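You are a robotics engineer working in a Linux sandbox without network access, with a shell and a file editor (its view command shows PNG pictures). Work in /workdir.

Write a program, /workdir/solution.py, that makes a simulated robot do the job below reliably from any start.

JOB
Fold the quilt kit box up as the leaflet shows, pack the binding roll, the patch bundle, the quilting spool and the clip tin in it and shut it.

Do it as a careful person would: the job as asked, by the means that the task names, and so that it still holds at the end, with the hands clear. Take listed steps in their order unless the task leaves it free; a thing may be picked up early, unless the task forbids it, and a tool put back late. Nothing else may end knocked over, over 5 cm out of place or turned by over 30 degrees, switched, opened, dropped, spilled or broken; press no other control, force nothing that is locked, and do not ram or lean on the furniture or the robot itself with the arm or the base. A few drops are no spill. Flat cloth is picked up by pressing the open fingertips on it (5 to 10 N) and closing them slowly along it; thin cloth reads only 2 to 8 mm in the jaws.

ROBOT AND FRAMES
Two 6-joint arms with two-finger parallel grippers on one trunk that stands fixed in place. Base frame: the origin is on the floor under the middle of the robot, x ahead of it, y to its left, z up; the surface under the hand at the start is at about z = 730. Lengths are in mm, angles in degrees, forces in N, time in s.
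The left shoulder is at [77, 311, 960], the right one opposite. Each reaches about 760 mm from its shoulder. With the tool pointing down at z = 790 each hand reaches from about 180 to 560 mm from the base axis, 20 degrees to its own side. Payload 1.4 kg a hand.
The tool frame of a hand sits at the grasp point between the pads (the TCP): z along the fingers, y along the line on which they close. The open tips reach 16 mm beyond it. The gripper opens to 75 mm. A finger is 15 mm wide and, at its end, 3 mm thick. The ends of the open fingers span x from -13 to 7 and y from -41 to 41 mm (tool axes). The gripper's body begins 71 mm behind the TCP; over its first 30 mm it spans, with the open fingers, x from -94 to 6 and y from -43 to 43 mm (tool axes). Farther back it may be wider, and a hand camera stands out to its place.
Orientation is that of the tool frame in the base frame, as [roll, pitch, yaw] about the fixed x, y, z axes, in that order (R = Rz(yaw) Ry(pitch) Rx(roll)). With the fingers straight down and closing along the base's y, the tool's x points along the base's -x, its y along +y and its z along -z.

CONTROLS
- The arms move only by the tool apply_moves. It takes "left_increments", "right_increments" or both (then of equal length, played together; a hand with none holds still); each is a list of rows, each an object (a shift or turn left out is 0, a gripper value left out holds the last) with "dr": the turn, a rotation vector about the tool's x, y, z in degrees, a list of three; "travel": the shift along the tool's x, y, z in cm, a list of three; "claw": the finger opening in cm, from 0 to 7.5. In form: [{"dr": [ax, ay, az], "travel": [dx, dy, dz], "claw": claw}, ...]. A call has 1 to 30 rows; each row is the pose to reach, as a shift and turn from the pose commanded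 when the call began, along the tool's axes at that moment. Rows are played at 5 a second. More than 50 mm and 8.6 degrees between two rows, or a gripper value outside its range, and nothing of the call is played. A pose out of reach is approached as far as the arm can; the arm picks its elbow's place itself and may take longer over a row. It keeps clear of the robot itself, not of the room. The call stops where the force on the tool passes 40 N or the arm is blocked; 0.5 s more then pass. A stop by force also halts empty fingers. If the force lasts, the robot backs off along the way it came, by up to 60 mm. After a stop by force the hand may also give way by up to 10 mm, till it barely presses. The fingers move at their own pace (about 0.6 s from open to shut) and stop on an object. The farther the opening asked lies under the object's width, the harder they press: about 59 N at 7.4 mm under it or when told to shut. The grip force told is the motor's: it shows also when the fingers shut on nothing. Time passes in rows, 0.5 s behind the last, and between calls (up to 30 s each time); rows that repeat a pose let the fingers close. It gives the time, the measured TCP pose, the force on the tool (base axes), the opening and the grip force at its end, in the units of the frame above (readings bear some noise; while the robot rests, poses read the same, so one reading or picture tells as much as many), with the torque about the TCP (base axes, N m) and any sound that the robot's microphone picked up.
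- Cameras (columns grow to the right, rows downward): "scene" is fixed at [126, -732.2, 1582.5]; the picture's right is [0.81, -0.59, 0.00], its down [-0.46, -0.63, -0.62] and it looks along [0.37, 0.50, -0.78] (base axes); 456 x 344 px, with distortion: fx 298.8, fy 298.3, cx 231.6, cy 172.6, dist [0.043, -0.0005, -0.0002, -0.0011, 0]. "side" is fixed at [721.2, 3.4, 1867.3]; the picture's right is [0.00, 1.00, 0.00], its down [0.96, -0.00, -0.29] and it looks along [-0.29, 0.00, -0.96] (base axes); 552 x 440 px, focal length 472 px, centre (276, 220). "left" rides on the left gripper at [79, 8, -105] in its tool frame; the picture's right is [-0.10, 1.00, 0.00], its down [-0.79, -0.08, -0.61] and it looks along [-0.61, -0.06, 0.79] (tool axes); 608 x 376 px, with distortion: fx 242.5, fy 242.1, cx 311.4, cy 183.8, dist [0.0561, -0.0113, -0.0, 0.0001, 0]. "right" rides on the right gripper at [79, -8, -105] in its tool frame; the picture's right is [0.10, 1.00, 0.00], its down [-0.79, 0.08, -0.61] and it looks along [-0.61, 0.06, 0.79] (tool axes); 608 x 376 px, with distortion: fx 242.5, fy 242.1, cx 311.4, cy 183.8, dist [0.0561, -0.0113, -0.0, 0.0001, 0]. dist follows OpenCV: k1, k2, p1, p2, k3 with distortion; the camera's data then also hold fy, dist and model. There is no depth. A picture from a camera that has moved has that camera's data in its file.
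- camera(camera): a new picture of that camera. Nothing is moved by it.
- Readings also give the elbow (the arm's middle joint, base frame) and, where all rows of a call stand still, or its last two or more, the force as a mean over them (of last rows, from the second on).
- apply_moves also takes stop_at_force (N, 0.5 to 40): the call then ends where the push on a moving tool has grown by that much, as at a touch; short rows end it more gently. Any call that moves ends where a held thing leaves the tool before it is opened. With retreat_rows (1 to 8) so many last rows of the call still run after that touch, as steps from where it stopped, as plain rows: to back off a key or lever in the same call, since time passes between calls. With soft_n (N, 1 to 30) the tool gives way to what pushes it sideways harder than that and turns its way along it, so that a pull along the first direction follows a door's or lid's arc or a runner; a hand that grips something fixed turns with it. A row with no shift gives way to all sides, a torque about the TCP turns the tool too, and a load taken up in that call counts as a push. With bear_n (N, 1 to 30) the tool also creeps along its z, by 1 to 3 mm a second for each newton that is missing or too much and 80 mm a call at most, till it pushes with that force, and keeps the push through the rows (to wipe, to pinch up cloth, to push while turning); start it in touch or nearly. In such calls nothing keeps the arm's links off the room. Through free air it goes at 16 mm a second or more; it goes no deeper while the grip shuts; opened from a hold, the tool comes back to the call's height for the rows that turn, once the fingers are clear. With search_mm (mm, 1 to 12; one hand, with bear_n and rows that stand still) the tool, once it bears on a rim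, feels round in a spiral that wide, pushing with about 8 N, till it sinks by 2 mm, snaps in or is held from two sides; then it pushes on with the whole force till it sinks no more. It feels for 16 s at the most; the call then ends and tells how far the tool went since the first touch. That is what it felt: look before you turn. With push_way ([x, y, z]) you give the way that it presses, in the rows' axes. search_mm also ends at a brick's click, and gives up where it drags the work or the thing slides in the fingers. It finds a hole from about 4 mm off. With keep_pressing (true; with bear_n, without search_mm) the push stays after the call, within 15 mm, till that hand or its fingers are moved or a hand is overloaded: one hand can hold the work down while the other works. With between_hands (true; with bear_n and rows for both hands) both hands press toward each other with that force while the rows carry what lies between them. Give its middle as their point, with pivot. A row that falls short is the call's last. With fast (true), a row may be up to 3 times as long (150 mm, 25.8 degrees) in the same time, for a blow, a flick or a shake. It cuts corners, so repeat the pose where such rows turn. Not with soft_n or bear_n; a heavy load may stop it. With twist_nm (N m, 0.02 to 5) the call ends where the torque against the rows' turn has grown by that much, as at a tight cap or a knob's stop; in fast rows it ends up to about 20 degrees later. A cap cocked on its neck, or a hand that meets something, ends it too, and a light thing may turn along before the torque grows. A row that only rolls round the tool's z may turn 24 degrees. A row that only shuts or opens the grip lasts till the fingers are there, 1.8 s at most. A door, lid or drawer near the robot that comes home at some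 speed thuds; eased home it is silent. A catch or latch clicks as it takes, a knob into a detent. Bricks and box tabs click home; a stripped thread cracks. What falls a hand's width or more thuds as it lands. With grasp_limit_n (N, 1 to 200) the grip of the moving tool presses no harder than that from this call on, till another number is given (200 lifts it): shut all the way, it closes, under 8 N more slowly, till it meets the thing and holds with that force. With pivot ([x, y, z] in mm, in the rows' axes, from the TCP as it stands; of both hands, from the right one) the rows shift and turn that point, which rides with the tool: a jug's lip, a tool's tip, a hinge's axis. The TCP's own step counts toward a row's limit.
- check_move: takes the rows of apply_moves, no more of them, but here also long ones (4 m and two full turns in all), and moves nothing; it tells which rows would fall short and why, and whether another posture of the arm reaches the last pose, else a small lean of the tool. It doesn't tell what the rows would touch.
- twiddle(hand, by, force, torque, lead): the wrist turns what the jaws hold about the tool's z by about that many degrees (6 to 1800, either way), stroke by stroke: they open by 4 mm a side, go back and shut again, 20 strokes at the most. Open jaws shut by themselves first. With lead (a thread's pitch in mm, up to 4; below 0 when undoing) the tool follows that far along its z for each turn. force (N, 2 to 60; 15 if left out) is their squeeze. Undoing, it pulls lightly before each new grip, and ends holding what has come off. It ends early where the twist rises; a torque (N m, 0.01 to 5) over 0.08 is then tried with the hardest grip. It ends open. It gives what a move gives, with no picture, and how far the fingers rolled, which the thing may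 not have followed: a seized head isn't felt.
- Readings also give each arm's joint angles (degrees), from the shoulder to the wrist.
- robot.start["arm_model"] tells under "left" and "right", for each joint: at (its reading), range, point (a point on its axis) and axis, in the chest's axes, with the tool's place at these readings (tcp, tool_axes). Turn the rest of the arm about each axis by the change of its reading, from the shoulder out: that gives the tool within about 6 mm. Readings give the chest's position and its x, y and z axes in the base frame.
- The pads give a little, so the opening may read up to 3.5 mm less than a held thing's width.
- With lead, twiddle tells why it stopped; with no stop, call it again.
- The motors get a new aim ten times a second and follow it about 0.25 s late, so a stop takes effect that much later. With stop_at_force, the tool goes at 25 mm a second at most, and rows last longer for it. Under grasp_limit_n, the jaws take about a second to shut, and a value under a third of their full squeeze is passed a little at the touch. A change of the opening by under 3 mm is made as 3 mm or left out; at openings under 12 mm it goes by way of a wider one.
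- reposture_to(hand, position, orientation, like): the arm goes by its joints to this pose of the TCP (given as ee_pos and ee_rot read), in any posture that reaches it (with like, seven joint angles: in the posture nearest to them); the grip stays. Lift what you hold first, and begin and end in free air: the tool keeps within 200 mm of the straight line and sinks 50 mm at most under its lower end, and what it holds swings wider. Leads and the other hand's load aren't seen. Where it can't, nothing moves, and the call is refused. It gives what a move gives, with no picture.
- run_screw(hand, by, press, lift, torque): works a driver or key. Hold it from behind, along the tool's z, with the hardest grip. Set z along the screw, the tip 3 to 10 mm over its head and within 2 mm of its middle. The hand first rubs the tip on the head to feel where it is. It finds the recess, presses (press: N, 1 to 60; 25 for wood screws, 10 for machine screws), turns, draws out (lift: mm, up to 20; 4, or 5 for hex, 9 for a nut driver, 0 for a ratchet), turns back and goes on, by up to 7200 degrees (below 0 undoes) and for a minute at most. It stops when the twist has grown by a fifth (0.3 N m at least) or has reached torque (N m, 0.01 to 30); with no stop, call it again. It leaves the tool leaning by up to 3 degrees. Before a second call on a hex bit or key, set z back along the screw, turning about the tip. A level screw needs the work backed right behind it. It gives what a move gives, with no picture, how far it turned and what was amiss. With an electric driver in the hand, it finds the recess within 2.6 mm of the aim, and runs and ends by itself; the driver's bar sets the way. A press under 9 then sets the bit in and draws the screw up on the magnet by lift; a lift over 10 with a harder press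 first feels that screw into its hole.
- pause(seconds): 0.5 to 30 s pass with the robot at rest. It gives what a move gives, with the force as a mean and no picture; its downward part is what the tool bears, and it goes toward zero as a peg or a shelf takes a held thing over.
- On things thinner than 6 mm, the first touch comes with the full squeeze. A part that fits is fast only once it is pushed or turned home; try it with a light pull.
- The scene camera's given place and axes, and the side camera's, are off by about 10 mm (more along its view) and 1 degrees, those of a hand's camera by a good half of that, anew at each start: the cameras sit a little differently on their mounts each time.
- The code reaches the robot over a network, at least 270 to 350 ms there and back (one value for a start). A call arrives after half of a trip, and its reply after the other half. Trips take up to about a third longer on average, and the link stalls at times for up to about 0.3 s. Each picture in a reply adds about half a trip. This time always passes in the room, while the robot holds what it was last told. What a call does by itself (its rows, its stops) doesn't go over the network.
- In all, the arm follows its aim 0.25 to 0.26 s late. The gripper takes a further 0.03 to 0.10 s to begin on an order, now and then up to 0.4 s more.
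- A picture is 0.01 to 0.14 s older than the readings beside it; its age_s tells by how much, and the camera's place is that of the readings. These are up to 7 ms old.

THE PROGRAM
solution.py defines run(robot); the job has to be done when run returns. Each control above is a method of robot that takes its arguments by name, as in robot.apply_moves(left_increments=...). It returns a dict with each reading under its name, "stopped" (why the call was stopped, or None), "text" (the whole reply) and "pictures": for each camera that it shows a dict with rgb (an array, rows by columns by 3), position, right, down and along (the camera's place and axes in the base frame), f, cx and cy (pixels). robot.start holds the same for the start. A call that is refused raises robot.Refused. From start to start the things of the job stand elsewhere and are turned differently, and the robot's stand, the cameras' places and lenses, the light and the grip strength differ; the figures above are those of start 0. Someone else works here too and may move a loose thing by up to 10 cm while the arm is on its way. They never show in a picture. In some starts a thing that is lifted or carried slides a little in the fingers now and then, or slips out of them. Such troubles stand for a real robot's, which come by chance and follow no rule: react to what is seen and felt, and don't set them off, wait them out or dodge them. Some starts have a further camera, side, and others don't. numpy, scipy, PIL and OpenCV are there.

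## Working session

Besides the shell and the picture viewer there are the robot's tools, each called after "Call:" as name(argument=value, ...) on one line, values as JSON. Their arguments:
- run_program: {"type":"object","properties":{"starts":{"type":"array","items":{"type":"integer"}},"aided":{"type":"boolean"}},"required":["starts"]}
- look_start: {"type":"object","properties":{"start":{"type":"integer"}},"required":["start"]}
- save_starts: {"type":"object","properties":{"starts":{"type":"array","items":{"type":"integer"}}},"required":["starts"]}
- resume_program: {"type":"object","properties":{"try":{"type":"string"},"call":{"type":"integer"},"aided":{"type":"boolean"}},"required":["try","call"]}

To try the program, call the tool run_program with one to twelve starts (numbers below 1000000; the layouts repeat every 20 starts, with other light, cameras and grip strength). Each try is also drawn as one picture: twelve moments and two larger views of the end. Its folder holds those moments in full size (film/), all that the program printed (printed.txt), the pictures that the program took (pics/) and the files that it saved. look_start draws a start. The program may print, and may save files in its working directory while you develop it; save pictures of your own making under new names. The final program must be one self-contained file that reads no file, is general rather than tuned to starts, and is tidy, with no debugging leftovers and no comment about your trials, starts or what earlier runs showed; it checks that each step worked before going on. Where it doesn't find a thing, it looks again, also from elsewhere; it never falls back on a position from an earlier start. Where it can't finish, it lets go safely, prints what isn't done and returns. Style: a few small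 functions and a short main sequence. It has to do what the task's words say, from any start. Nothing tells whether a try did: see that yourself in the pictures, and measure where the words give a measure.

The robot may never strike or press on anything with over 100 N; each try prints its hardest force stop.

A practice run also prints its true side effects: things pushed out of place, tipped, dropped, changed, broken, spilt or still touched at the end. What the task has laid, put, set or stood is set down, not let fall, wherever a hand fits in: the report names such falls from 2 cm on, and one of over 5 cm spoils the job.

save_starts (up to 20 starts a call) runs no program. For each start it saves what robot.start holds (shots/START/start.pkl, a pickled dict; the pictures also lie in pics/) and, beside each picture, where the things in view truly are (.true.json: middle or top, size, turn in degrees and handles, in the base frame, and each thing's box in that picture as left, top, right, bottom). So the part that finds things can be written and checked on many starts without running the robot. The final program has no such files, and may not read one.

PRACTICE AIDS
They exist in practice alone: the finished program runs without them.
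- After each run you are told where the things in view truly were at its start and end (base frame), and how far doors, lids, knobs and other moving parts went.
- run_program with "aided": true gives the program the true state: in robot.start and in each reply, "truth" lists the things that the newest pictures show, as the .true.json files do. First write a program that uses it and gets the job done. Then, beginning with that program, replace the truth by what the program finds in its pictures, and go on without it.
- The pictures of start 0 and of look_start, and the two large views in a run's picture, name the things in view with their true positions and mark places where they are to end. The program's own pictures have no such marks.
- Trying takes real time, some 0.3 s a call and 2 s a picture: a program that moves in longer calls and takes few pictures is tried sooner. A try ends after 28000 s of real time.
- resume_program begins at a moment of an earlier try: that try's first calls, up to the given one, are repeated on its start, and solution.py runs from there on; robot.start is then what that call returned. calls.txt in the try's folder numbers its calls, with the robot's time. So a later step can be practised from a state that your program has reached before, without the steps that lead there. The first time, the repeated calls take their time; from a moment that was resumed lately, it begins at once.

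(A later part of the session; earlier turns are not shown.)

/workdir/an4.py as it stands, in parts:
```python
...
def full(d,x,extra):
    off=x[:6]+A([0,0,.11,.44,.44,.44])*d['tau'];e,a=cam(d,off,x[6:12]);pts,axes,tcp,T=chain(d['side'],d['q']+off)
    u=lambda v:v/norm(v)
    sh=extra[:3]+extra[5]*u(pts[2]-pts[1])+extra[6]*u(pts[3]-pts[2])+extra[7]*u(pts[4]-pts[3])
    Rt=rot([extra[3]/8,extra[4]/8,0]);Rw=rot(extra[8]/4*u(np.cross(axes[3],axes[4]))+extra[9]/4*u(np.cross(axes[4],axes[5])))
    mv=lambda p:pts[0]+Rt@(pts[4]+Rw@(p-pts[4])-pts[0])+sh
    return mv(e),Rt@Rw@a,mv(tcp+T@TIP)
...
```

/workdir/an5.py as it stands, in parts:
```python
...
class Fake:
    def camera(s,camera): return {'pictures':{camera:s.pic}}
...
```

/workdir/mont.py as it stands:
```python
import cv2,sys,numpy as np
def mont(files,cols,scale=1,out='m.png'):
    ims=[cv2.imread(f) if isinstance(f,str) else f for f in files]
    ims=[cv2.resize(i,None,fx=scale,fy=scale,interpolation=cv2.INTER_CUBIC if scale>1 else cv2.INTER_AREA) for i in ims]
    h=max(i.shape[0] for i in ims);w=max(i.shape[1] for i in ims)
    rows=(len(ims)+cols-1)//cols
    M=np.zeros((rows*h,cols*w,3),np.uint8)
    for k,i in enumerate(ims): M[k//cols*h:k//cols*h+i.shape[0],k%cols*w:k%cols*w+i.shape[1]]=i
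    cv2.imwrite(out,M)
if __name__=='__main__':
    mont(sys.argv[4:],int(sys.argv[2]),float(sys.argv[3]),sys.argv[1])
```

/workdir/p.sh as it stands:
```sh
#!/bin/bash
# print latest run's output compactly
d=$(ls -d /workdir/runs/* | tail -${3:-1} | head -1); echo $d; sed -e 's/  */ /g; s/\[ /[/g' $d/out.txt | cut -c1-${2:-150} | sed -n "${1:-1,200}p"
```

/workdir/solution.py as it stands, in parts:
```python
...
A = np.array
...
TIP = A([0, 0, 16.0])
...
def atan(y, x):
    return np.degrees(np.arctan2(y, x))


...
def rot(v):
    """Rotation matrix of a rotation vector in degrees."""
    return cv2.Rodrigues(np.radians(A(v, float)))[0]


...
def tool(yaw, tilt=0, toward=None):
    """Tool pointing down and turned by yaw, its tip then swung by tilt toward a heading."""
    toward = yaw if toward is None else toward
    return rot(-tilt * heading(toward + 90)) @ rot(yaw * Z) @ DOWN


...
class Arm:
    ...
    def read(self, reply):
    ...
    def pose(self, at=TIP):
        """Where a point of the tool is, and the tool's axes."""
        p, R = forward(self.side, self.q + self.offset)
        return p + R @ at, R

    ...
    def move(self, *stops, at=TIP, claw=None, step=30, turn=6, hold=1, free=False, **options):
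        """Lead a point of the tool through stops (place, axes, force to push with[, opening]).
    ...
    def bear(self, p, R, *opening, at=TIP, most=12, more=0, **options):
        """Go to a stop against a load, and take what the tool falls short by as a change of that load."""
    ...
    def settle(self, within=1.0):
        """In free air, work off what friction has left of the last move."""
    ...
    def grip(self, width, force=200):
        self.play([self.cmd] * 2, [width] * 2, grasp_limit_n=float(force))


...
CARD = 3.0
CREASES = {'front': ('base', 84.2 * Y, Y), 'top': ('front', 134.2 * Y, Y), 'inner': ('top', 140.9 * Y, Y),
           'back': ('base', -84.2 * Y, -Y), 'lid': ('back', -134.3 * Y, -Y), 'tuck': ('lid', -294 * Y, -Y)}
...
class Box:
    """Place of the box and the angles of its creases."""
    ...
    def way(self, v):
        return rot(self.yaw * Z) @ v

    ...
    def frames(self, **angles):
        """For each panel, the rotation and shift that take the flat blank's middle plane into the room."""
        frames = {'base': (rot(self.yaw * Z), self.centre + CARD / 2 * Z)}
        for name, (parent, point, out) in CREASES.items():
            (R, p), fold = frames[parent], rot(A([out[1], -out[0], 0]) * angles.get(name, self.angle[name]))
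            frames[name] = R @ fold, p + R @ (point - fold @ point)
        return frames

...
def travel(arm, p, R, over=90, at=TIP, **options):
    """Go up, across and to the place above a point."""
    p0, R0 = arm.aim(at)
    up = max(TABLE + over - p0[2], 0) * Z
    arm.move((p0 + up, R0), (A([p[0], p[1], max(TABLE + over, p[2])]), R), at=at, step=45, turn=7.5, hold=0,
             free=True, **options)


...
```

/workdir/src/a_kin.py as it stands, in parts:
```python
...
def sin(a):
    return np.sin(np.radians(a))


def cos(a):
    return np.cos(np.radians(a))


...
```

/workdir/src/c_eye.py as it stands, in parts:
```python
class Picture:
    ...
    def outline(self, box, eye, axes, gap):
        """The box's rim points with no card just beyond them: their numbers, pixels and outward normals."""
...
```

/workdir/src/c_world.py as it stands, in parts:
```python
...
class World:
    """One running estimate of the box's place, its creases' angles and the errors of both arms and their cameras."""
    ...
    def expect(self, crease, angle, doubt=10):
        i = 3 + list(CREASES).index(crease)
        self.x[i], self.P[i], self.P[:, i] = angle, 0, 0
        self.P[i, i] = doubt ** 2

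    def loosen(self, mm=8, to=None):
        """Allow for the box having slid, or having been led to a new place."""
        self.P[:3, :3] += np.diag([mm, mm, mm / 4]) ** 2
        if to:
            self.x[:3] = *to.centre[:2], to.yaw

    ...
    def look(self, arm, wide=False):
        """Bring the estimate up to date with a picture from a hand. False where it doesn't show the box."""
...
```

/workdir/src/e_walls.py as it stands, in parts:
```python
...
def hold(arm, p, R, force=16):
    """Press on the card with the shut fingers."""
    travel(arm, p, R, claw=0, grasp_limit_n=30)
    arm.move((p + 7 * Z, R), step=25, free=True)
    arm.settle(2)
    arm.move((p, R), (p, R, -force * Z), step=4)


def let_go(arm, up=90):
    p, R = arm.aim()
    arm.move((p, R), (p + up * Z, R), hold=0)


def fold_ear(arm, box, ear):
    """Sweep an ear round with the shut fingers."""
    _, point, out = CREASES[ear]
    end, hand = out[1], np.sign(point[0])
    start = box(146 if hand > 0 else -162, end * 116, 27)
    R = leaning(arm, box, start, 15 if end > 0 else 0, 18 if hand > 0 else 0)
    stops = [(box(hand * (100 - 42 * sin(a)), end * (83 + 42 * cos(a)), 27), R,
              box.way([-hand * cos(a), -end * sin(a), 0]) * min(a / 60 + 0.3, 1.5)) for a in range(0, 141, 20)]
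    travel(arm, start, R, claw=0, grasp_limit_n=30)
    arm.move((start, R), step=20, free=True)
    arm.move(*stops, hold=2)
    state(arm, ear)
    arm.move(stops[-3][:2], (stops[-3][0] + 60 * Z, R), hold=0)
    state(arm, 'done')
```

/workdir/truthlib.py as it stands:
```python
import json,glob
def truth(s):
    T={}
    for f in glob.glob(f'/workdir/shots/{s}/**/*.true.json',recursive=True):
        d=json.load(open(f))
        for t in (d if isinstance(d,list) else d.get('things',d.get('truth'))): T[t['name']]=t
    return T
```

```bash
cd /workdir && cat > src/x_dev.py <<'EOF'


import pickle,base64
np.set_printoptions(precision=1,suppress=True,linewidth=170)
LOG=[];TRUTH={}
NAMES={'front wall':'front','wall top':'top','inner wall':'inner','back wall':'back','lid':'lid','lid flap':'tuck'}
for a_,b_ in (('right','-'),('left','+')): NAMES.update({a_+' side':'side'+b_,a_+' front ear':'front ear'+b_,a_+' back ear':'back ear'+b_,a_+' lid wing':'wing'+b_})
def take(o):
    for t in o.get('truth') or []: TRUTH[NAMES.get(t['name'][14:],t['name']) if t['name'].startswith('quilt kit box') else t['name']]=dict(t,time=o.get('clock',0))
def note(arm):
    o=arm.reply;take(o);LOG.append(dict(side=arm.side,cmd=arm.cmd,goal=arm.goal,o={k:v for k,v in o.items() if k!='pictures'}))
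    ex=[l[:150] for l in o['text'].split('\n') if not l.startswith(('clock','left_','right_','chest','left joints','right joints','stops so far'))]
    if ex: print('!',CALLS[0],arm.side,ex)
def true_box():
    t=TRUTH['quilt kit box'];b=Box(t['centre'],t['yaw']%360-180);ys=[b.yaw]
    for k in CREASES:
        if k in TRUTH:
            e=TRUTH[k];b.angle[k]=e['now']
            if e['time']==t['time'] and k in('side+','side-','front','back','top','inner','lid','tuck'): ys.append((atan(e['axis'][1],e['axis'][0])-b.yaw+45)%90-45+b.yaw)
    b.yaw=np.mean(ys);return b
SAID={}
def angles():
    ch=[k for k in CREASES if k in TRUTH and abs(TRUTH[k]['now']-SAID.get(k,0))>1.5]
    for k in ch: SAID[k]=TRUTH[k]['now']
    return ' '.join(f"{k}={SAID[k]:.0f}" for k in ch)
W=[None];CALLS=[0];DRIFT=[None]
def drift():
    if 'quilt kit box' not in TRUTH: return ''
    b=true_box();return A([*(b.centre[:2]-W[0].x[:2]),b.yaw-W[0].x[2]])-(0 if DRIFT[0] is None else DRIFT[0])
def state(arm,msg='',at=TIP):
    b=W[0].box;Q=rot(-b.yaw*Z)
    print(CALLS[0],msg,arm.side[0],Q@(arm.pose(at)[0]-b.centre),'F',(Q@arm.reply[arm.side+'_force']).round(),'w',arm.opening,'g',round(arm.squeeze),angles(),'d',drift(),TRUTH.get('quilt kit box',{}).get('tilt') or '')
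def overlay(w,arm,pic,x,name):
    im=cv2.resize(pic.rgb.clip(0,255).astype('u1')[...,::-1],None,fx=2,fy=2,interpolation=cv2.INTER_CUBIC);e,a=w.camera(arm,pic,x)
    for u,v in pic.outline(Box(x[:2],x[2],x[3:17]),e,a,1.5)[1]: cv2.circle(im,(int(2*u+1),int(2*v+1)),2,(0,0,255),-1)
    cv2.imwrite(name,im)
def seen(w,arm,pic,r):
    if r is None: print(CALLS[0],'look',arm.side[0],'none');overlay(w,arm,pic,w.x,f'v{CALLS[0]:03d}.jpg');return
    overlay(w,arm,pic,r[0],f'v{CALLS[0]:03d}.jpg')
    off=' '.join(f"{k}={a:.0f}({TRUTH[k]['now']:.0f})" for k,a in zip(CREASES,r[0][3:17]) if k in TRUTH and abs(a-TRUTH[k]['now'])>3)
    old=w.x;w.x=r[0];d=drift();w.x=old
    print(CALLS[0],'look',arm.side[0],int(r[2]),int(r[3]),r[0][:3],'moved',r[0][:3]-old[:3],'d',d,off)
def zero():
    if 'quilt kit box' in TRUTH: DRIFT[0]=None;DRIFT[0]=drift()
def mark(w,name):
    print('MARK',name,CALLS[0]);pickle.dump(dict(x=w.x,P=w.P,g=(w.right.gain,w.left.gain),call=CALLS[0],drift=DRIFT[0],extra=getattr(w,'extra',None)),open(f'ck_{name}.pkl','wb'))
def load(w,blob):
    d=pickle.loads(base64.b64decode(blob));w.x,w.P=d['x'],d['P'];w.right.gain,w.left.gain=d['g'];CALLS[0]+=d['call'];DRIFT[0]=d['drift'];w.extra=d.get('extra')
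    w.right.error,w.left.error=w.x[17:34],w.x[34:51]
class Counting:
    def __init__(s,r): s.r=r;s.start=r.start;s.Refused=r.Refused
    def __getattr__(s,k):
        def f(**kw):
            CALLS[0]+=1;o=getattr(s.r,k)(**kw);take(o);return o
        return f
def run(robot):
    import sys
    out=sys.stdout;sys.stdout=open('out.txt','w');take(robot.start)
    try:
        W[0]=w=World(Counting(robot))
        if BLOB: load(w,BLOB)
        main(w)
    finally: pickle.dump(LOG,open('log.pkl','wb'));sys.stdout.close();sys.stdout=out
EOF
cat > mk.sh <<'EOF'
#!/bin/bash
# ./mk.sh [checkpoint.pkl] < main
cd /workdir; (cat src/[a-x]_*.py; if [ -n "$1" ]; then echo "BLOB='$(base64 -w0 $1)'"; else echo "BLOB=None"; fi; cat) > solution.py; python3 -m py_compile solution.py
EOF
cat >> an5.py <<'EOF'
    pickle.dump(dict(x=w.x,P=w.P,g=(np.ones((2,6)),np.ones((2,6))),call=0,drift=None),open(f'/tmp/ck{st}.pkl','wb'))
EOF
python3 an5.py >/dev/null; head -5 runs/033_start16/calls.txt
python3 - <<'EOF'
s=open('/workdir/src/e_walls.py').read()
s=s[:s.index('def fold_ear')]
open('/workdir/src/e_walls.py','w').write(s.rstrip()+'\n')
EOF
./mk.sh /tmp/ck16.pkl <<'EOF'
def main(w):
    R,L=w.right,w.left;b=true_box();print(b.centre,b.yaw,angles())
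    for k in CREASES: w.expect(k,b.angle[k]+(4 if b.angle[k]>10 else 0),8 if b.angle[k]>10 else 1)
    w.loosen(15,b)
    L.move((b(-100,250,150),tool(0)),claw=75)
    R.move((b(-80,0,130),tool(0)),claw=75);w.look(R)
    R.move((b(-60,-100,130),tool(30,10,60)),claw=75);w.look(R)
    L.move((b(-80,170,110),tool(-20,10,-40)),claw=75);w.look(L);zero()
    b=w.box
    hold(R,b(0,-35,3),tool(0,15,90),20);state(R,'hold')
    x=-25
    def spot(f,t,i,s):
        Q,p=b.frames(front=f,top=t,inner=i)['inner'];return p+Q@[x,140.9+s,-CARD/2]
    T=lambda t: rot(b.way(-20*Y))@rot(b.way(-t*X))@tool(b.yaw)
    at=lambda o: TIP-(o/2+2)*Y
    travel(L,b(x,200,9),T(45),claw=0,grasp_limit_n=200);L.move((b(x,200,9),T(45)),at=at,step=20,free=True);L.settle();state(L,'start',at(0))
    w.look(L);mark(w,'front0')
    for f,t,i,s,tilt,o in [(0,2,30,22,45,0),(5,4,38,26,45,0),(20,5,42,28,45,0),(40,5,42,29,40,0),(60,5,42,30,30,0),(80,5,43,30,15,0),(88,8,47,30,5,0),(90,15,55,30,0,0),(90,25,60,30,0,56),(90,40,62,30,0,56),(90,52,65,30,0,56),(90,60,68,30,0,46),(90,68,72,30,0,36),(90,80,80,30,0,22),(90,86,84,30,0,16)]:
        p=spot(f,t,i,s)
        L.bear(p,T(tilt),o,at=at,hold=0,step=12);print('  want',(f,t,i),rot(-b.yaw*Z)@(p-b.centre),'push',L.push,end=' ');state(L,'',at(L.opening))
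        if f==90: w.robot.camera(camera='scene')
    L.grip(0,60);state(L,'shut');w.robot.camera(camera='scene')
    L.grip(30);let_go(L);state(L,'end')
EOF
```

```text
1 0.9 s reposture_to
2 1.9 s reposture_to
3 5.0 s apply_moves
4 8.8 s apply_moves
5 10.4 s apply_moves
```

Call:
resume_program(try="033_start16", call=194, aided=true)

```text
start 16: the program ran to its end; ended at 412 s after 45 calls; force stops 0; side effects: kit box is still touched; picture: runs/039_start16/film.png
truly, at the start (base frame, mm): quilt kit box middle [431.0, -170.0, 731.0], turned 176.0 degrees; binding roll middle [299.0, 189.0, 753.0], turned -90.0 degrees; quilt kit box inside top [431.0, -172.0, 733.0], turned 176.0 degrees; patch bundle middle [423.0, 125.0, 749.0], turned -86.0 degrees; quilting spool middle [326.0, 117.0, 755.0], turned -90.0 degrees; clip tin middle [401.0, 195.0, 747.0], turned -93.0 degrees; quilt kit box right front ear middle [321.0, -52.0, 731.0], turned to -0.0 degrees (shut 90.0, open 0.0); quilt kit box right side middle [313.0, -161.0, 731.0], turned to 0.0 degrees (shut 90.0, open 0.0); parts board middle [361.0, 157.0, 734.0], turned -90.0 degrees; quilt kit box front wall middle [439.0, -61.0, 731.0], turned to -0.0 degrees (shut 90.0, open 0.0); quilt kit box right back ear middle [305.0, -270.0, 731.0], turned to 0.0 degrees (shut 90.0, open 0.0); quilt kit box wall top middle [441.0, -33.0, 731.0], turned to -0.0 degrees (shut 90.0, open 0.0); quilt kit box inner wall middle [444.0, -5.0, 731.0], turned to -0.0 degrees (shut 90.0, open 0.0); quilt kit box back wall middle [423.0, -279.0, 731.0], turned to -0.0 degrees (shut 90.0, open 0.0); quilt kit box right lid wing middle [307.0, -378.0, 731.0], turned to 0.0 degrees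 (shut 90.0, open 0.0); quilt kit box left front ear middle [558.0, -69.0, 731.0], turned to -0.0 degrees (shut 90.0, open 0.0)
truly, at the end (base frame, mm): quilt kit box middle [381.0, -173.0, 731.0], turned 180.0 degrees; binding roll middle [299.0, 189.0, 753.0], turned -90.0 degrees; quilt kit box inside top [381.0, -175.0, 733.0], turned 180.0 degrees; patch bundle middle [423.0, 125.0, 749.0], turned -86.0 degrees; quilting spool middle [321.0, 119.0, 755.0], turned -96.0 degrees; clip tin middle [401.0, 195.0, 747.0], turned -93.0 degrees; quilt kit box inner wall middle [381.0, -70.0, 806.0], turned to 34.4 degrees (shut 90.0, open 0.0); quilt kit box back wall middle [380.0, -282.0, 731.0], turned to 0.0 degrees (shut 90.0, open 0.0); quilt kit box wall top middle [381.0, -65.0, 779.0], turned to 7.2 degrees (shut 90.0, open 0.0); quilt kit box right back ear middle [297.0, -257.0, 767.0], turned to 81.5 degrees (shut 90.0, open 0.0); quilt kit box right front ear middle [299.0, -90.0, 768.0], turned to 85.5 degrees (shut 90.0, open 0.0); quilt kit box left back ear middle [466.0, -267.0, 766.0], turned to 63.1 degrees (shut 90.0, open 0.0); quilt kit box front wall middle [381.0, -77.0, 754.0], turned to 62.7 degrees (shut 90.0, open 0.0); quilt kit box right side middle [274.0, -172.0, 753.0], turned to 57.8 degrees (shut 90.0, open 0.0); quilt kit box left side middle [487.0, -174.0, 753.0], turned to 58.4 degrees (shut 90.0, open 0.0); quilt kit box left front ear middle [463.0, -91.0, 768.0], turned to 85.7 degrees (shut 90.0, open 0.0)
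truly, parts that move: quilt kit box right front ear turns from 90 (shut) to 0 (open) degrees: -0 at the start, -0 to 149.9 on the way, 85.5 at the end; quilt kit box right side turns from 90 (shut) to 0 (open) degrees: 0 at the start, 0 to 72.2 on the way, 57.8 at the end; quilt kit box front wall turns from 90 (shut) to 0 (open) degrees: -0 at the start, -0 to 109.8 on the way, 62.7 at the end; quilt kit box right back ear turns from 90 (shut) to 0 (open) degrees: 0 at the start, 0 to 81.5 on the way, 81.5 at the end; quilt kit box wall top turns from 90 (shut) to 0 (open) degrees: -0 at the start, -0.2 to 20.3 on the way, 7.2 at the end; quilt kit box inner wall turns from 90 (shut) to 0 (open) degrees: -0 at the start, -0 to 62.9 on the way, 34.4 at the end; quilt kit box back wall turns from 90 (shut) to 0 (open) degrees: -0 at the start, -0 to -0 on the way, 0 at the end; quilt kit box right lid wing turns from 90 (shut) to 0 (open) degrees: 0 at the start, 0 to 0.5 on the way, 0.5 at the end
```

```bash
cd /workdir && ./p.sh 1,60 190
```

```text
/workdir/runs/039_start16
[381. -173. 730.] 0.0 inner=28 side-=65 front ear-=65 back ear-=82 side+=68 front ear+=63 back ear+=63
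5 look r 98 5 [378.4 -170.3 0.1] moved [-2.6 2.7 0.1] d [2.6 -2.7 -0.1] front ear+=66(63) back ear+=67(63)
7 look r 86 9 [378.8 -170.5 0. ] moved [0.3 -0.2 -0.1] d [2.2 -2.5 -0. ] back ear+=67(63)
9 look l 84 32 [380.1 -172.3 -0.3] moved [1.3 -1.8 -0.3] d [0.9 -0.7 0.3] back ear+=67(63)
9 look l 84 32 [378.5 -174.3 -0.6] moved [-0.3 -3.8 -0.6] d [2.5 1.3 0.6] back ear+=67(63)
12 hold r [2.2 -33.6 6. ] F [2. -2. 21.] w 0.0 g 11 d [0. 0. 0.] 
17 start l [-17.4 196.5 17.1] F [-0. 1. 9.] w 0.0 g 41 d [0. 0. -0.5] 
18 look l 1 50 [381.1 -173.8 -0.1] moved [2.3 -3.3 -0.1] d [-2.3 3.3 -0.3] back ear-=77(82) front ear+=66(63) back ear+=68(63)
18 look l 0 95 [440.1 -190.4 -29.7] moved [61.3 -19.9 -29.7] d [-61.3 19.9 29.3] back ear-=76(82) back ear+=67(63)
MARK front0 18
 want (0, 2, 30) [-25. 160.3 12.1] push [-0.1 -1.6 -0.3] 19 l [-24.4 167.6 7.7] F [-5. 6. 5.] w 0.0 g 42 top=2 inner=30 d [0. 0. -0.5] 
 want (5, 4, 38) [-25. 159.5 24.9] push [-0.4 -1.2 0.7] 20 l [-24.7 161. 21.1] F [3. 1. -5.] w 0.0 g 41 front=7 top=3 inner=34 d [0. 0. -0.5] 
 want (20, 5, 42) [-25. 149.6 46.6] push [-0.4 -1.2 1.5] 21 l [-27.8 152.9 41.1] F [-1. 3. -6.] w 0.0 g 42 front=14 top=6 inner=40 d [0. 0. -0.5] 
 want (40, 5, 42) [-25. 130.3 67.3] push [-0.2 -1. 2.3] 22 l [-28.9 132.4 62.2] F [-0. 4. -6.] w 0.0 g 42 front=31 top=8 inner=46 d [0. 0. -0.5] 
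 want (60, 5, 42) [-25. 104.7 80. ] push [-0.7 -0.5 1.3] 23 l [-17.1 96.3 92. ] F [-4. 6. 1.] w 0.0 g 42 front=52 top=9 inner=51 front ear-=69 side+=65 front ear+=70 d [0. 0. -0.5] 
 want (80, 5, 43) [-25. 76.2 82. ] push [-1.1 -0. 0.6] 24 l [-18.5 68.4 91. ] F [-4. 8. 3.] w 0.0 g 41 front=71 side-=63 front ear-=80 front ear+=80 d [0. 0. -0.5] 
 want (88, 8, 47) [-25. 62.2 77.4] push [-1.5 0.7 -0.3] 25 l [-18.6 52. 87.1] F [-5. 8. 2.] w 0.0 g 42 front=80 inner=55 front ear-=90 front ear+=88 d [0. 0. -0.5] 
 want (90, 15, 55) [-25. 54.8 69.6] push [-1.8 1.3 -2.2] 26 l [-18.1 43.2 84.3] F [-3. 9. 5.] w 0.0 g 42 front=86 front ear-=98 front ear+=97 d [0. 0. -0.5] 
 want (90, 25, 60) [-25. 51.6 61.7] push [-2. 2.1 -3.7] 28 l [-18.1 36.6 76.8] F [6. -9. 4.] w 56.2 g 1 front=94 inner=58 side-=66 front ear-=112 side+=68 front ear+=110 d [0. 0. -0.5] 
 want (90, 40, 62) [-25. 50.2 51.9] push [-1.9 3.1 -6.3] 30 l [-18.5 29.4 75.4] F [-1. 2. 11.] w 56.2 g 1 front=98 side-=69 front ear-=120 side+=70 front ear+=119 d [0. 0. -0.5] 
 want (90, 52, 65) [-25. 51.5 43.3] push [-1.5 3.8 -10.3] 32 l [-17.7 27.4 75.2] F [-2. -2. 17.] w 56.2 g 0 top=11 inner=60 front ear-=122 front ear+=120 d [0. 0. -0.5] 
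 want (90, 60, 68) [-25. 53.8 37.6] push [-0.6 3.5 -11.5] 34 l [-17.9 26.7 73.8] F [-5. 4. 20.] w 45.6 g 1 inner=61 side-=71 front ear-=124 side+=72 front ear+=122 d [0. 0. -0.5] 
 want (90, 68, 72) [-25. 57.6 32. ] push [0.2 3. -11.6] 36 l [-18.5 27. 72.1] F [-3. 1. 22.] w 37.4 g 7 top=13 inner=63 d [0. 0. -0.5] 
 want (90, 80, 80) [-25. 65.9 25. ] push [1. 1.8 -11.8] 38 l [-18.1 39.3 70.1] F [-2. -4. 27.] w 22.6 g 2 front ear-=131 front ear+=130 d [0. 0. -0.5] 
 want (90, 86, 84) [-25. 70.8 22.7] push [1.5 1.1 -11.9] 40 l [-18.6 43.6 67.8] F [-3. -3. 24.] w 15.6 g 0 front=102 top=15 inner=59 front ear-=138 side+=71 front ear+=138 d [0. 0. -0.5] 
42 shut l [-17.6 54.7 64.3] F [-3. -2. 22.] w 0.0 g 45 front=108 top=20 inner=50 side-=65 front ear-=150 side+=65 front ear+=150 d [0. 0. -0.5] 
45 end l [-24.4 72.9 110.5] F [-2. -1. -3.] w 30.0 g 0 front=64 top=7 inner=34 side-=58 front ear-=87 side+=58 front ear+=87 d [0. 0. -0.5] 
```

```bash
cd /workdir && ls runs/039_start16 runs/039_start16/pics; python3 mont.py m.png 2 0.6 runs/039_start16/v00[79].jpg runs/039_start16/v018.jpg runs/039_start16/v005.jpg
```

```text
runs/039_start16:
calls.txt
ck_front0.pkl
film
film.png
log.pkl
out.txt
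pics
printed.txt
solution.py
v005.jpg
v007.jpg
v009.jpg
v018.jpg

runs/039_start16/pics:
240_right.json
240_right.png
242_right.json
242_right.png
244_left.json
244_left.png
254_left.json
254_left.png
264_scene.json
264_scene.png
266_scene.json
266_scene.png
268_scene.json
268_scene.png
270_scene.json
270_scene.png
272_scene.json
272_scene.png
274_scene.json
274_scene.png
276_scene.json
276_scene.png
278_scene.json
278_scene.png
280_scene.json
280_scene.png
```

View /workdir/m.png

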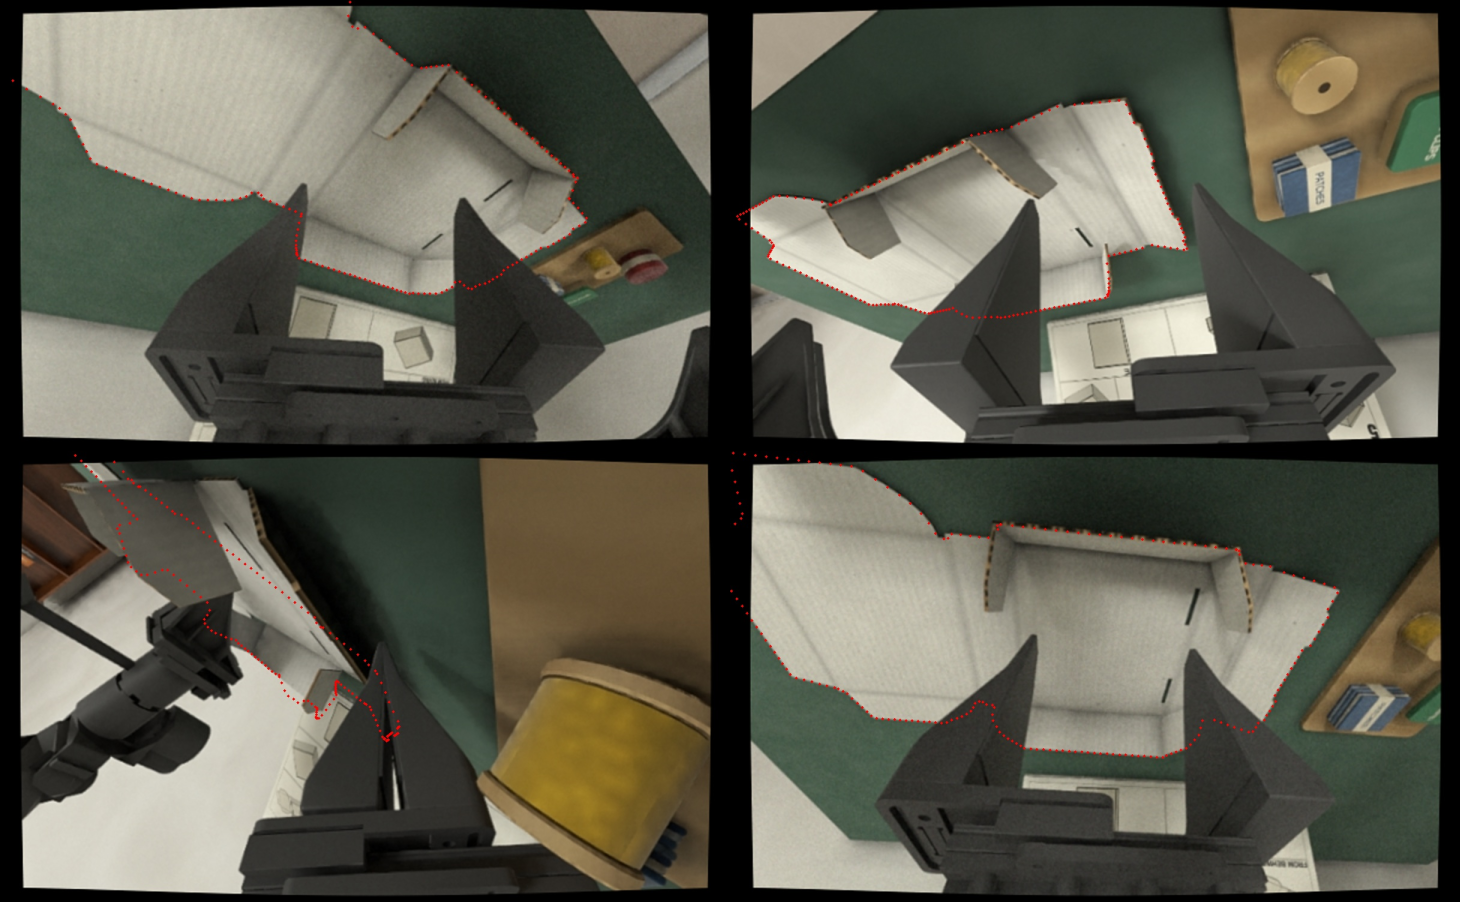

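```bash
cd /workdir
sed -e 's/  */ /g; s/\[ /[/g' runs/031_start16/out.txt | cut -c1-170 | head -44
```

```text
6 pinch r [-92.3 -18. 0.9] F [-7. -0.9 18.5] w 52.3 g 7.8 430 -170 731 -4.0 
9 roll 28 r [-97.4 -19.7 1.2] F [-5.3 -0.9 13.8] w 26.1 g 0.1 side-=8 431 -169 731 -4.0 
15 pinch r [-92.4 -19.9 1.2] F [-5.4 -1.4 19. ] w 51.1 g 11.8 429 -169 731 -4.0 
18 roll 44 r [-96. -22.2 1.5] F [-9.4 -2. 17.7] w 45.6 g 11.7 side-=55 431 -169 731 -4.0 
24 pinch r [-94.2 -17.5 1.3] F [-6.4 0.2 19.7] w 45.6 g 10.3 side-=24 429 -169 731 -3.5 
27 roll 44 r [-94.9 -20.3 2.2] F [-10.1 -2.6 17.2] w 40.6 g 9.1 side-=75 430 -169 731 -3.5 
35 pinch r [-95.1 -22.1 1.3] F [-3.7 -1.2 18.1] w 34.3 g 3.6 side-=43 427 -168 731 -3.4 
! 36 right ['stopped in row 3 (right hand): the held thing left the tool; the commanded pose is now the measured one']
37 clamp 46 r [-95.2 -22.8 16. ] F [-6.2 -2. 2.4] w 2.3 g 28.9 side-=86 431 -165 736 -3.5 2
38 dragged r [-94.7 -20.4 1. ] F [4.3 1.7 -2. ] w 2.3 g 28.8 398 -171 735 -1.1 2
39 bend 46 r [-102.3 -23.5 -3.7] F [-6.7 -2.4 6.2] w 2.3 g 28.3 side-=132 411 -163 731 0.0 
42 done r [-102.5 -21.1 66.7] F [0.2 -0.2 -3.3] w 30.4 g 0.1 side-=69 405 -169 732 -1.8 
49 pinch r [91.5 -17.7 -0.1] F [7.8 2.1 16.1] w 49.5 g 9.4 side+=2 405 -169 731 -1.8 
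51 roll 28 r [93.5 -16.9 0.6] F [4.7 1.2 13.2] w 27.7 g 0.0 405 -170 732 -1.8 
59 pinch r [88.6 -15.6 -0.1] F [1.5 0.9 15.1] w 51.5 g 9.6 404 -167 731 -2.4 
62 roll 48 r [86.9 -14.9 -2.7] F [1.8 0.8 20.3] w 46.4 g 11.5 side+=53 402 -167 731 -2.4 
70 pinch r [90. -15.8 0.1] F [5.6 2. 14. ] w 46.4 g 9.5 side+=22 405 -167 731 -2.9 
73 roll 48 r [86. -15.2 -2.5] F [-0.3 1.3 21.8] w 41.7 g 11.1 side+=76 404 -167 731 -2.9 
81 pinch r [91.4 -15.9 -0.1] F [4.7 3. 15. ] w 35.9 g 3.6 side+=41 410 -165 731 -2.9 
! 82 right ['stopped in row 3 (right hand): the held thing left the tool; the commanded pose is now the measured one']
83 clamp 43 r [93. -15.2 7.7] F [9.3 2.4 -3.1] w 2.3 g 24.1 side+=87 400 -170 732 -3.4 
84 dragged r [94.3 -17.8 -0.1] F [9.3 4.4 -2.5] w 2.3 g 24.6 394 -173 732 -3.4 
85 bend 58 r [95.8 -16.6 3.5] F [-2.2 1.5 26.5] w 9.0 g 58.8 side+=134 394 -175 732 -2.2 
88 done r [91.3 -16.3 56.6] F [-0.3 0.4 -2.4] w 30.0 g 0.0 side+=73 402 -173 732 -2.9 
93 pinch r [3.5 130.4 1. ] F [5.2 6.7 14.5] w 56.6 g 9.8 380 -168 732 0.0 
95 roll 28 r [4.3 133.7 1.5] F [2.2 3. 14. ] w 41.7 g 0.1 380 -169 732 0.0 
103 pinch r [-24.6 137.8 1.5] F [3.7 7.1 15. ] w 49.5 g 15.6 380 -169 732 0.0 
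106 roll 45 r [-26.3 139. 0.6] F [2. 3.2 18.7] w 44.1 g 16.6 top=6 inner=42 380 -171 732 0.0 
114 pinch r [-21.5 136.4 1.6] F [3.4 6.1 15. ] w 49.1 g 10.4 top=0 inner=16 380 -171 732 0.0 
117 roll 45 r [-22. 138.8 0.9] F [0.3 2.6 20.4] w 42.5 g 13.9 top=4 inner=61 380 -173 732 0.0 
119 pre r [-2.2 -63.5 88.8] F [7.1 1.1 -1.3] w 57.7 g 0.1 top=-0 inner=28 380 -173 732 0.0 
123 hold l [-1.6 171.8 -3.9] F [-2.8 0.6 15.6] w 0.0 g 10.4 front=-3 top=-5 inner=8 380 -173 734 0.0 1
! 124 right ["right hand out of reach, approached as far as the arm can: row 5 (row 5: the arm would meet the robot's body; short by 15.0 mm and 0.0 degrees)"]
! 125 right ["right hand out of reach, approached as far as the arm can: row 1 (row 1: the arm would meet the robot's body; short by 14.0 mm and 1.0 degrees)"]
126 back ear- r [-135.7 -82.1 34.8] F [3.5 -8.8 3.6] w 0.0 g 0.1 front=1 inner=5 side-=50 397 -168 731 4.0 
127 done r [-75.7 -76.5 87. ] F [-0.7 0.5 -2. ] w 0.0 g 0.0 front=-3 side-=72 397 -168 733 4.0 1
130 back ear+ r [95.4 -52.2 35.8] F [-6.4 -3.2 0.9] w 0.0 g 0.0 side+=104 394 -168 733 3.4 
131 done r [75.4 -68.9 86.7] F [-1.6 0.2 -3.7] w 0.0 g 0.0 side+=73 386 -170 734 1.1 
134 front ear+ r [97.8 61.3 36.9] F [-6.5 -0.9 2.5] w 0.0 g 0.7 top=-4 side-=69 side+=103 front ear+=4 376 -172 733 -2.2 1
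135 done r [70.2 82. 88.8] F [-0.9 -1.1 -2.8] w 0.0 g 0.0 front=-1 side+=74 376 -172 732 -2.2 
138 front ear- r [-91.6 64.4 30.8] F [3.7 5. -0.5] w 0.0 g 0.1 side-=120 383 -175 731 -0.5 
139 done r [-54.6 86.1 90.7] F [0.2 -1. -1.7] w 0.0 g 0.1 side-=72 383 -175 732 -0.5 
140 end l [2. 167. 98.1] F [-0.4 -0.1 -2.2] w 0.0 g 11.0 top=-1 inner=14 side-=70 382 -173 732 0.0 
```

```bash
cd /workdir && cat > lay.py <<'EOF'
import pickle,numpy as np
from truthlib import truth
for s in range(20):
    T=truth(s);st=pickle.load(open(f'shots/{s}/start.pkl','rb'))
    b=T['quilt kit box'];p=T['parts board'];a=np.radians(p['yaw']);sz=p['size']
    R=np.array([[np.cos(a),-np.sin(a)],[np.sin(a),np.cos(a)]])
    C=np.array([R@[i*sz[0]/2,j*sz[1]/2] for i in(-1,1) for j in(-1,1)])+p['centre'][:2]
    it=' '.join(f"{T[k]['centre'][0]:.0f},{T[k]['centre'][1]:.0f}" if k in T else '?' for k in('binding roll','patch bundle','quilting spool','clip tin'))
    lf=[k for k in T if 'eaf' in k or 'instr' in k]
    print(s,'box',b['centre'][:2],round(b['yaw']%360-180),'board',p['centre'][:2],round(p['yaw']),'low',round(C[:,1].min()),'|',it,'| R',np.round(st['right_ee_pos']).astype(int),'L',np.round(st['left_ee_pos']).astype(int),[(T[k]['centre'][:2],round(T[k]['yaw'])) for k in lf])
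print([k for k in T if not k.startswith('quilt kit')],[T[k]['size'] for k in lf])
EOF
python3 lay.py | sed 's/\.0//g; s/  */ /g'
```

```text
Traceback (most recent call last):
  File "/workdir/lay.py", line 5, in <module>
    b=T['quilt kit box'];p=T['parts board'];a=np.radians(p['yaw']);sz=p['size']
                           ~^^^^^^^^^^^^^^^
KeyError: 'parts board'
```

```bash
cd /workdir && sed -i "s/p=T\['parts board'\]/p=T.get('parts board',dict(yaw=0,size=[0,0],centre=[0,0]))/" lay.py && python3 lay.py | sed 's/\.0//g; s/  */ /g'
```

```text
0 box [444, -227] -16 board [0, 0] 0 low 0 | 417,138 510,242 493,146 436,238 | R [ 368 -142 941] L [258 468 998] []
1 box [365, -74] 9 board [324, 247] -12 low 119 | 280,193 368,301 356,205 295,294 | R [272 -37 940] L [309 291 940] []
2 box [454, -306] 6 board [0, 0] 0 low 0 | 410,123 496,13 404,46 505,86 | R [ 357 -265 940] L [363 464 942] []
3 box [393, -210] -39 board [0, 0] 0 low 0 | 478,269 526,138 449,198 557,204 | R [ 310 -116 969] L [240 490 984] []
4 box [360, -199] -7 board [321, 155] 45 low 21 | 342,88 300,221 374,158 266,157 | R [ 302 -136 1000] L [311 116 987] []
5 box [393, -274] -16 board [0, 0] 0 low 0 | 449,57 310,54 391,108 362,3 | R [ 311 -245 1004] L [367 459 942] []
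6 box [449, -127] -32 board [387, 222] 160 low 88 | 439,269 336,175 362,269 409,171 | R [267 -35 941] L [328 223 941] []
7 box [414, -75] 11 board [0, 0] 0 low 0 | 575,288 435,288 518,339 487,236 | R [323 -74 941] L [212 514 981] []
8 box [470, -60] -13 board [477, 293] -42 low 157 | 412,268 543,318 484,240 476,348 | R [268 -57 993] L [ 301 256 1010] []
9 box [476, -263] 8 board [446, 122] -38 low -15 | 383,93 510,150 456,69 441,177 | R [ 364 -146 941] L [302 147 986] []
10 box [486, -195] 0 board [532, 168] 142 low 31 | 595,198 468,139 522,221 537,113 | R [322 -80 941] L [332 215 977] []
11 box [354, -296] 6 board [323, 53] 100 low -41 | 389,32 256,74 350,99 290,9 | R [ 332 -213 973] L [316 101 942] []
12 box [396, -286] 6 board [393, 118] -142 low -19 | 380,186 406,49 340,121 447,109 | R [ 302 -140 980] L [310 119 967] []
13 box [462, -176] 10 board [445, 138] -98 low 48 | 388,179 502,98 405,104 490,170 | R [ 314 -104 941] L [259 462 975] []
14 box [467, -165] -9 board [0, 0] 0 low 0 | 611,184 511,281 606,261 512,208 | R [ 308 -120 942] L [ 243 487 1011] []
15 box [430, -160] -4 board [0, 0] 0 low 0 | 426,140 519,245 502,149 445,241 | R [324 -73 940] L [234 494 980] []
16 box [431, -170] -4 board [361, 157] -90 low 82 | 299,189 423,125 326,117 401,195 | R [258 -83 983] L [ 305 129 1010] []
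17 box [397, -224] -37 board [0, 0] 0 low 0 | 422,139 516,242 498,147 442,239 | R [ 314 -102 941] L [297 555 942] []
18 box [443, -172] -14 board [496, 198] 5 low 77 | 469,133 522,262 539,166 454,234 | R [316 -96 940] L [ 327 223 1008] []
19 box [472, -255] 11 board [0, 0] 0 low 0 | 512,194 592,80 503,118 605,152 | R [ 250 -108 1014] L [338 506 942] []
['binding roll', 'patch bundle', 'quilting spool', 'clip tin'] []
```

```bash
cd /workdir && cat > top.py <<'EOF'
import pickle,numpy as np,cv2
from mont import mont
ims=[]
for s in range(20):
    st=pickle.load(open(f'shots/{s}/start.pkl','rb'));P=st['pictures'];d=P.get('side') or P['scene']
    xs=np.arange(900,100,-4.);ys=np.arange(500,-800,-4.)
    G=np.dstack([*np.meshgrid(xs,ys,indexing='ij'),np.full((len(xs),len(ys)),730.)])
    v=(G-d['position'])@np.c_[d['right'],d['down'],d['along']];u=v[...,:2]/v[...,2:]*d['f']+[d['cx'],d['cy']]
    im=cv2.remap(np.ascontiguousarray(d['rgb'][...,::-1]),u.astype('f4'),None,cv2.INTER_LINEAR)
    px=lambda x,y:(int((500-y)/4),int((900-x)/4))
    cv2.rectangle(im,px(360-144,-255+188),px(360+144,-255-140),(0,0,255),1);cv2.rectangle(im,px(360-131,-255-140),px(360+131,-255-338),(0,0,255),1)
    cv2.putText(im,str(s),(3,15),0,.5,(0,255,255),1);ims.append(im)
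mont(ims,4,1,'m.png')
EOF
python3 top.py
```

```text
(no output)
```

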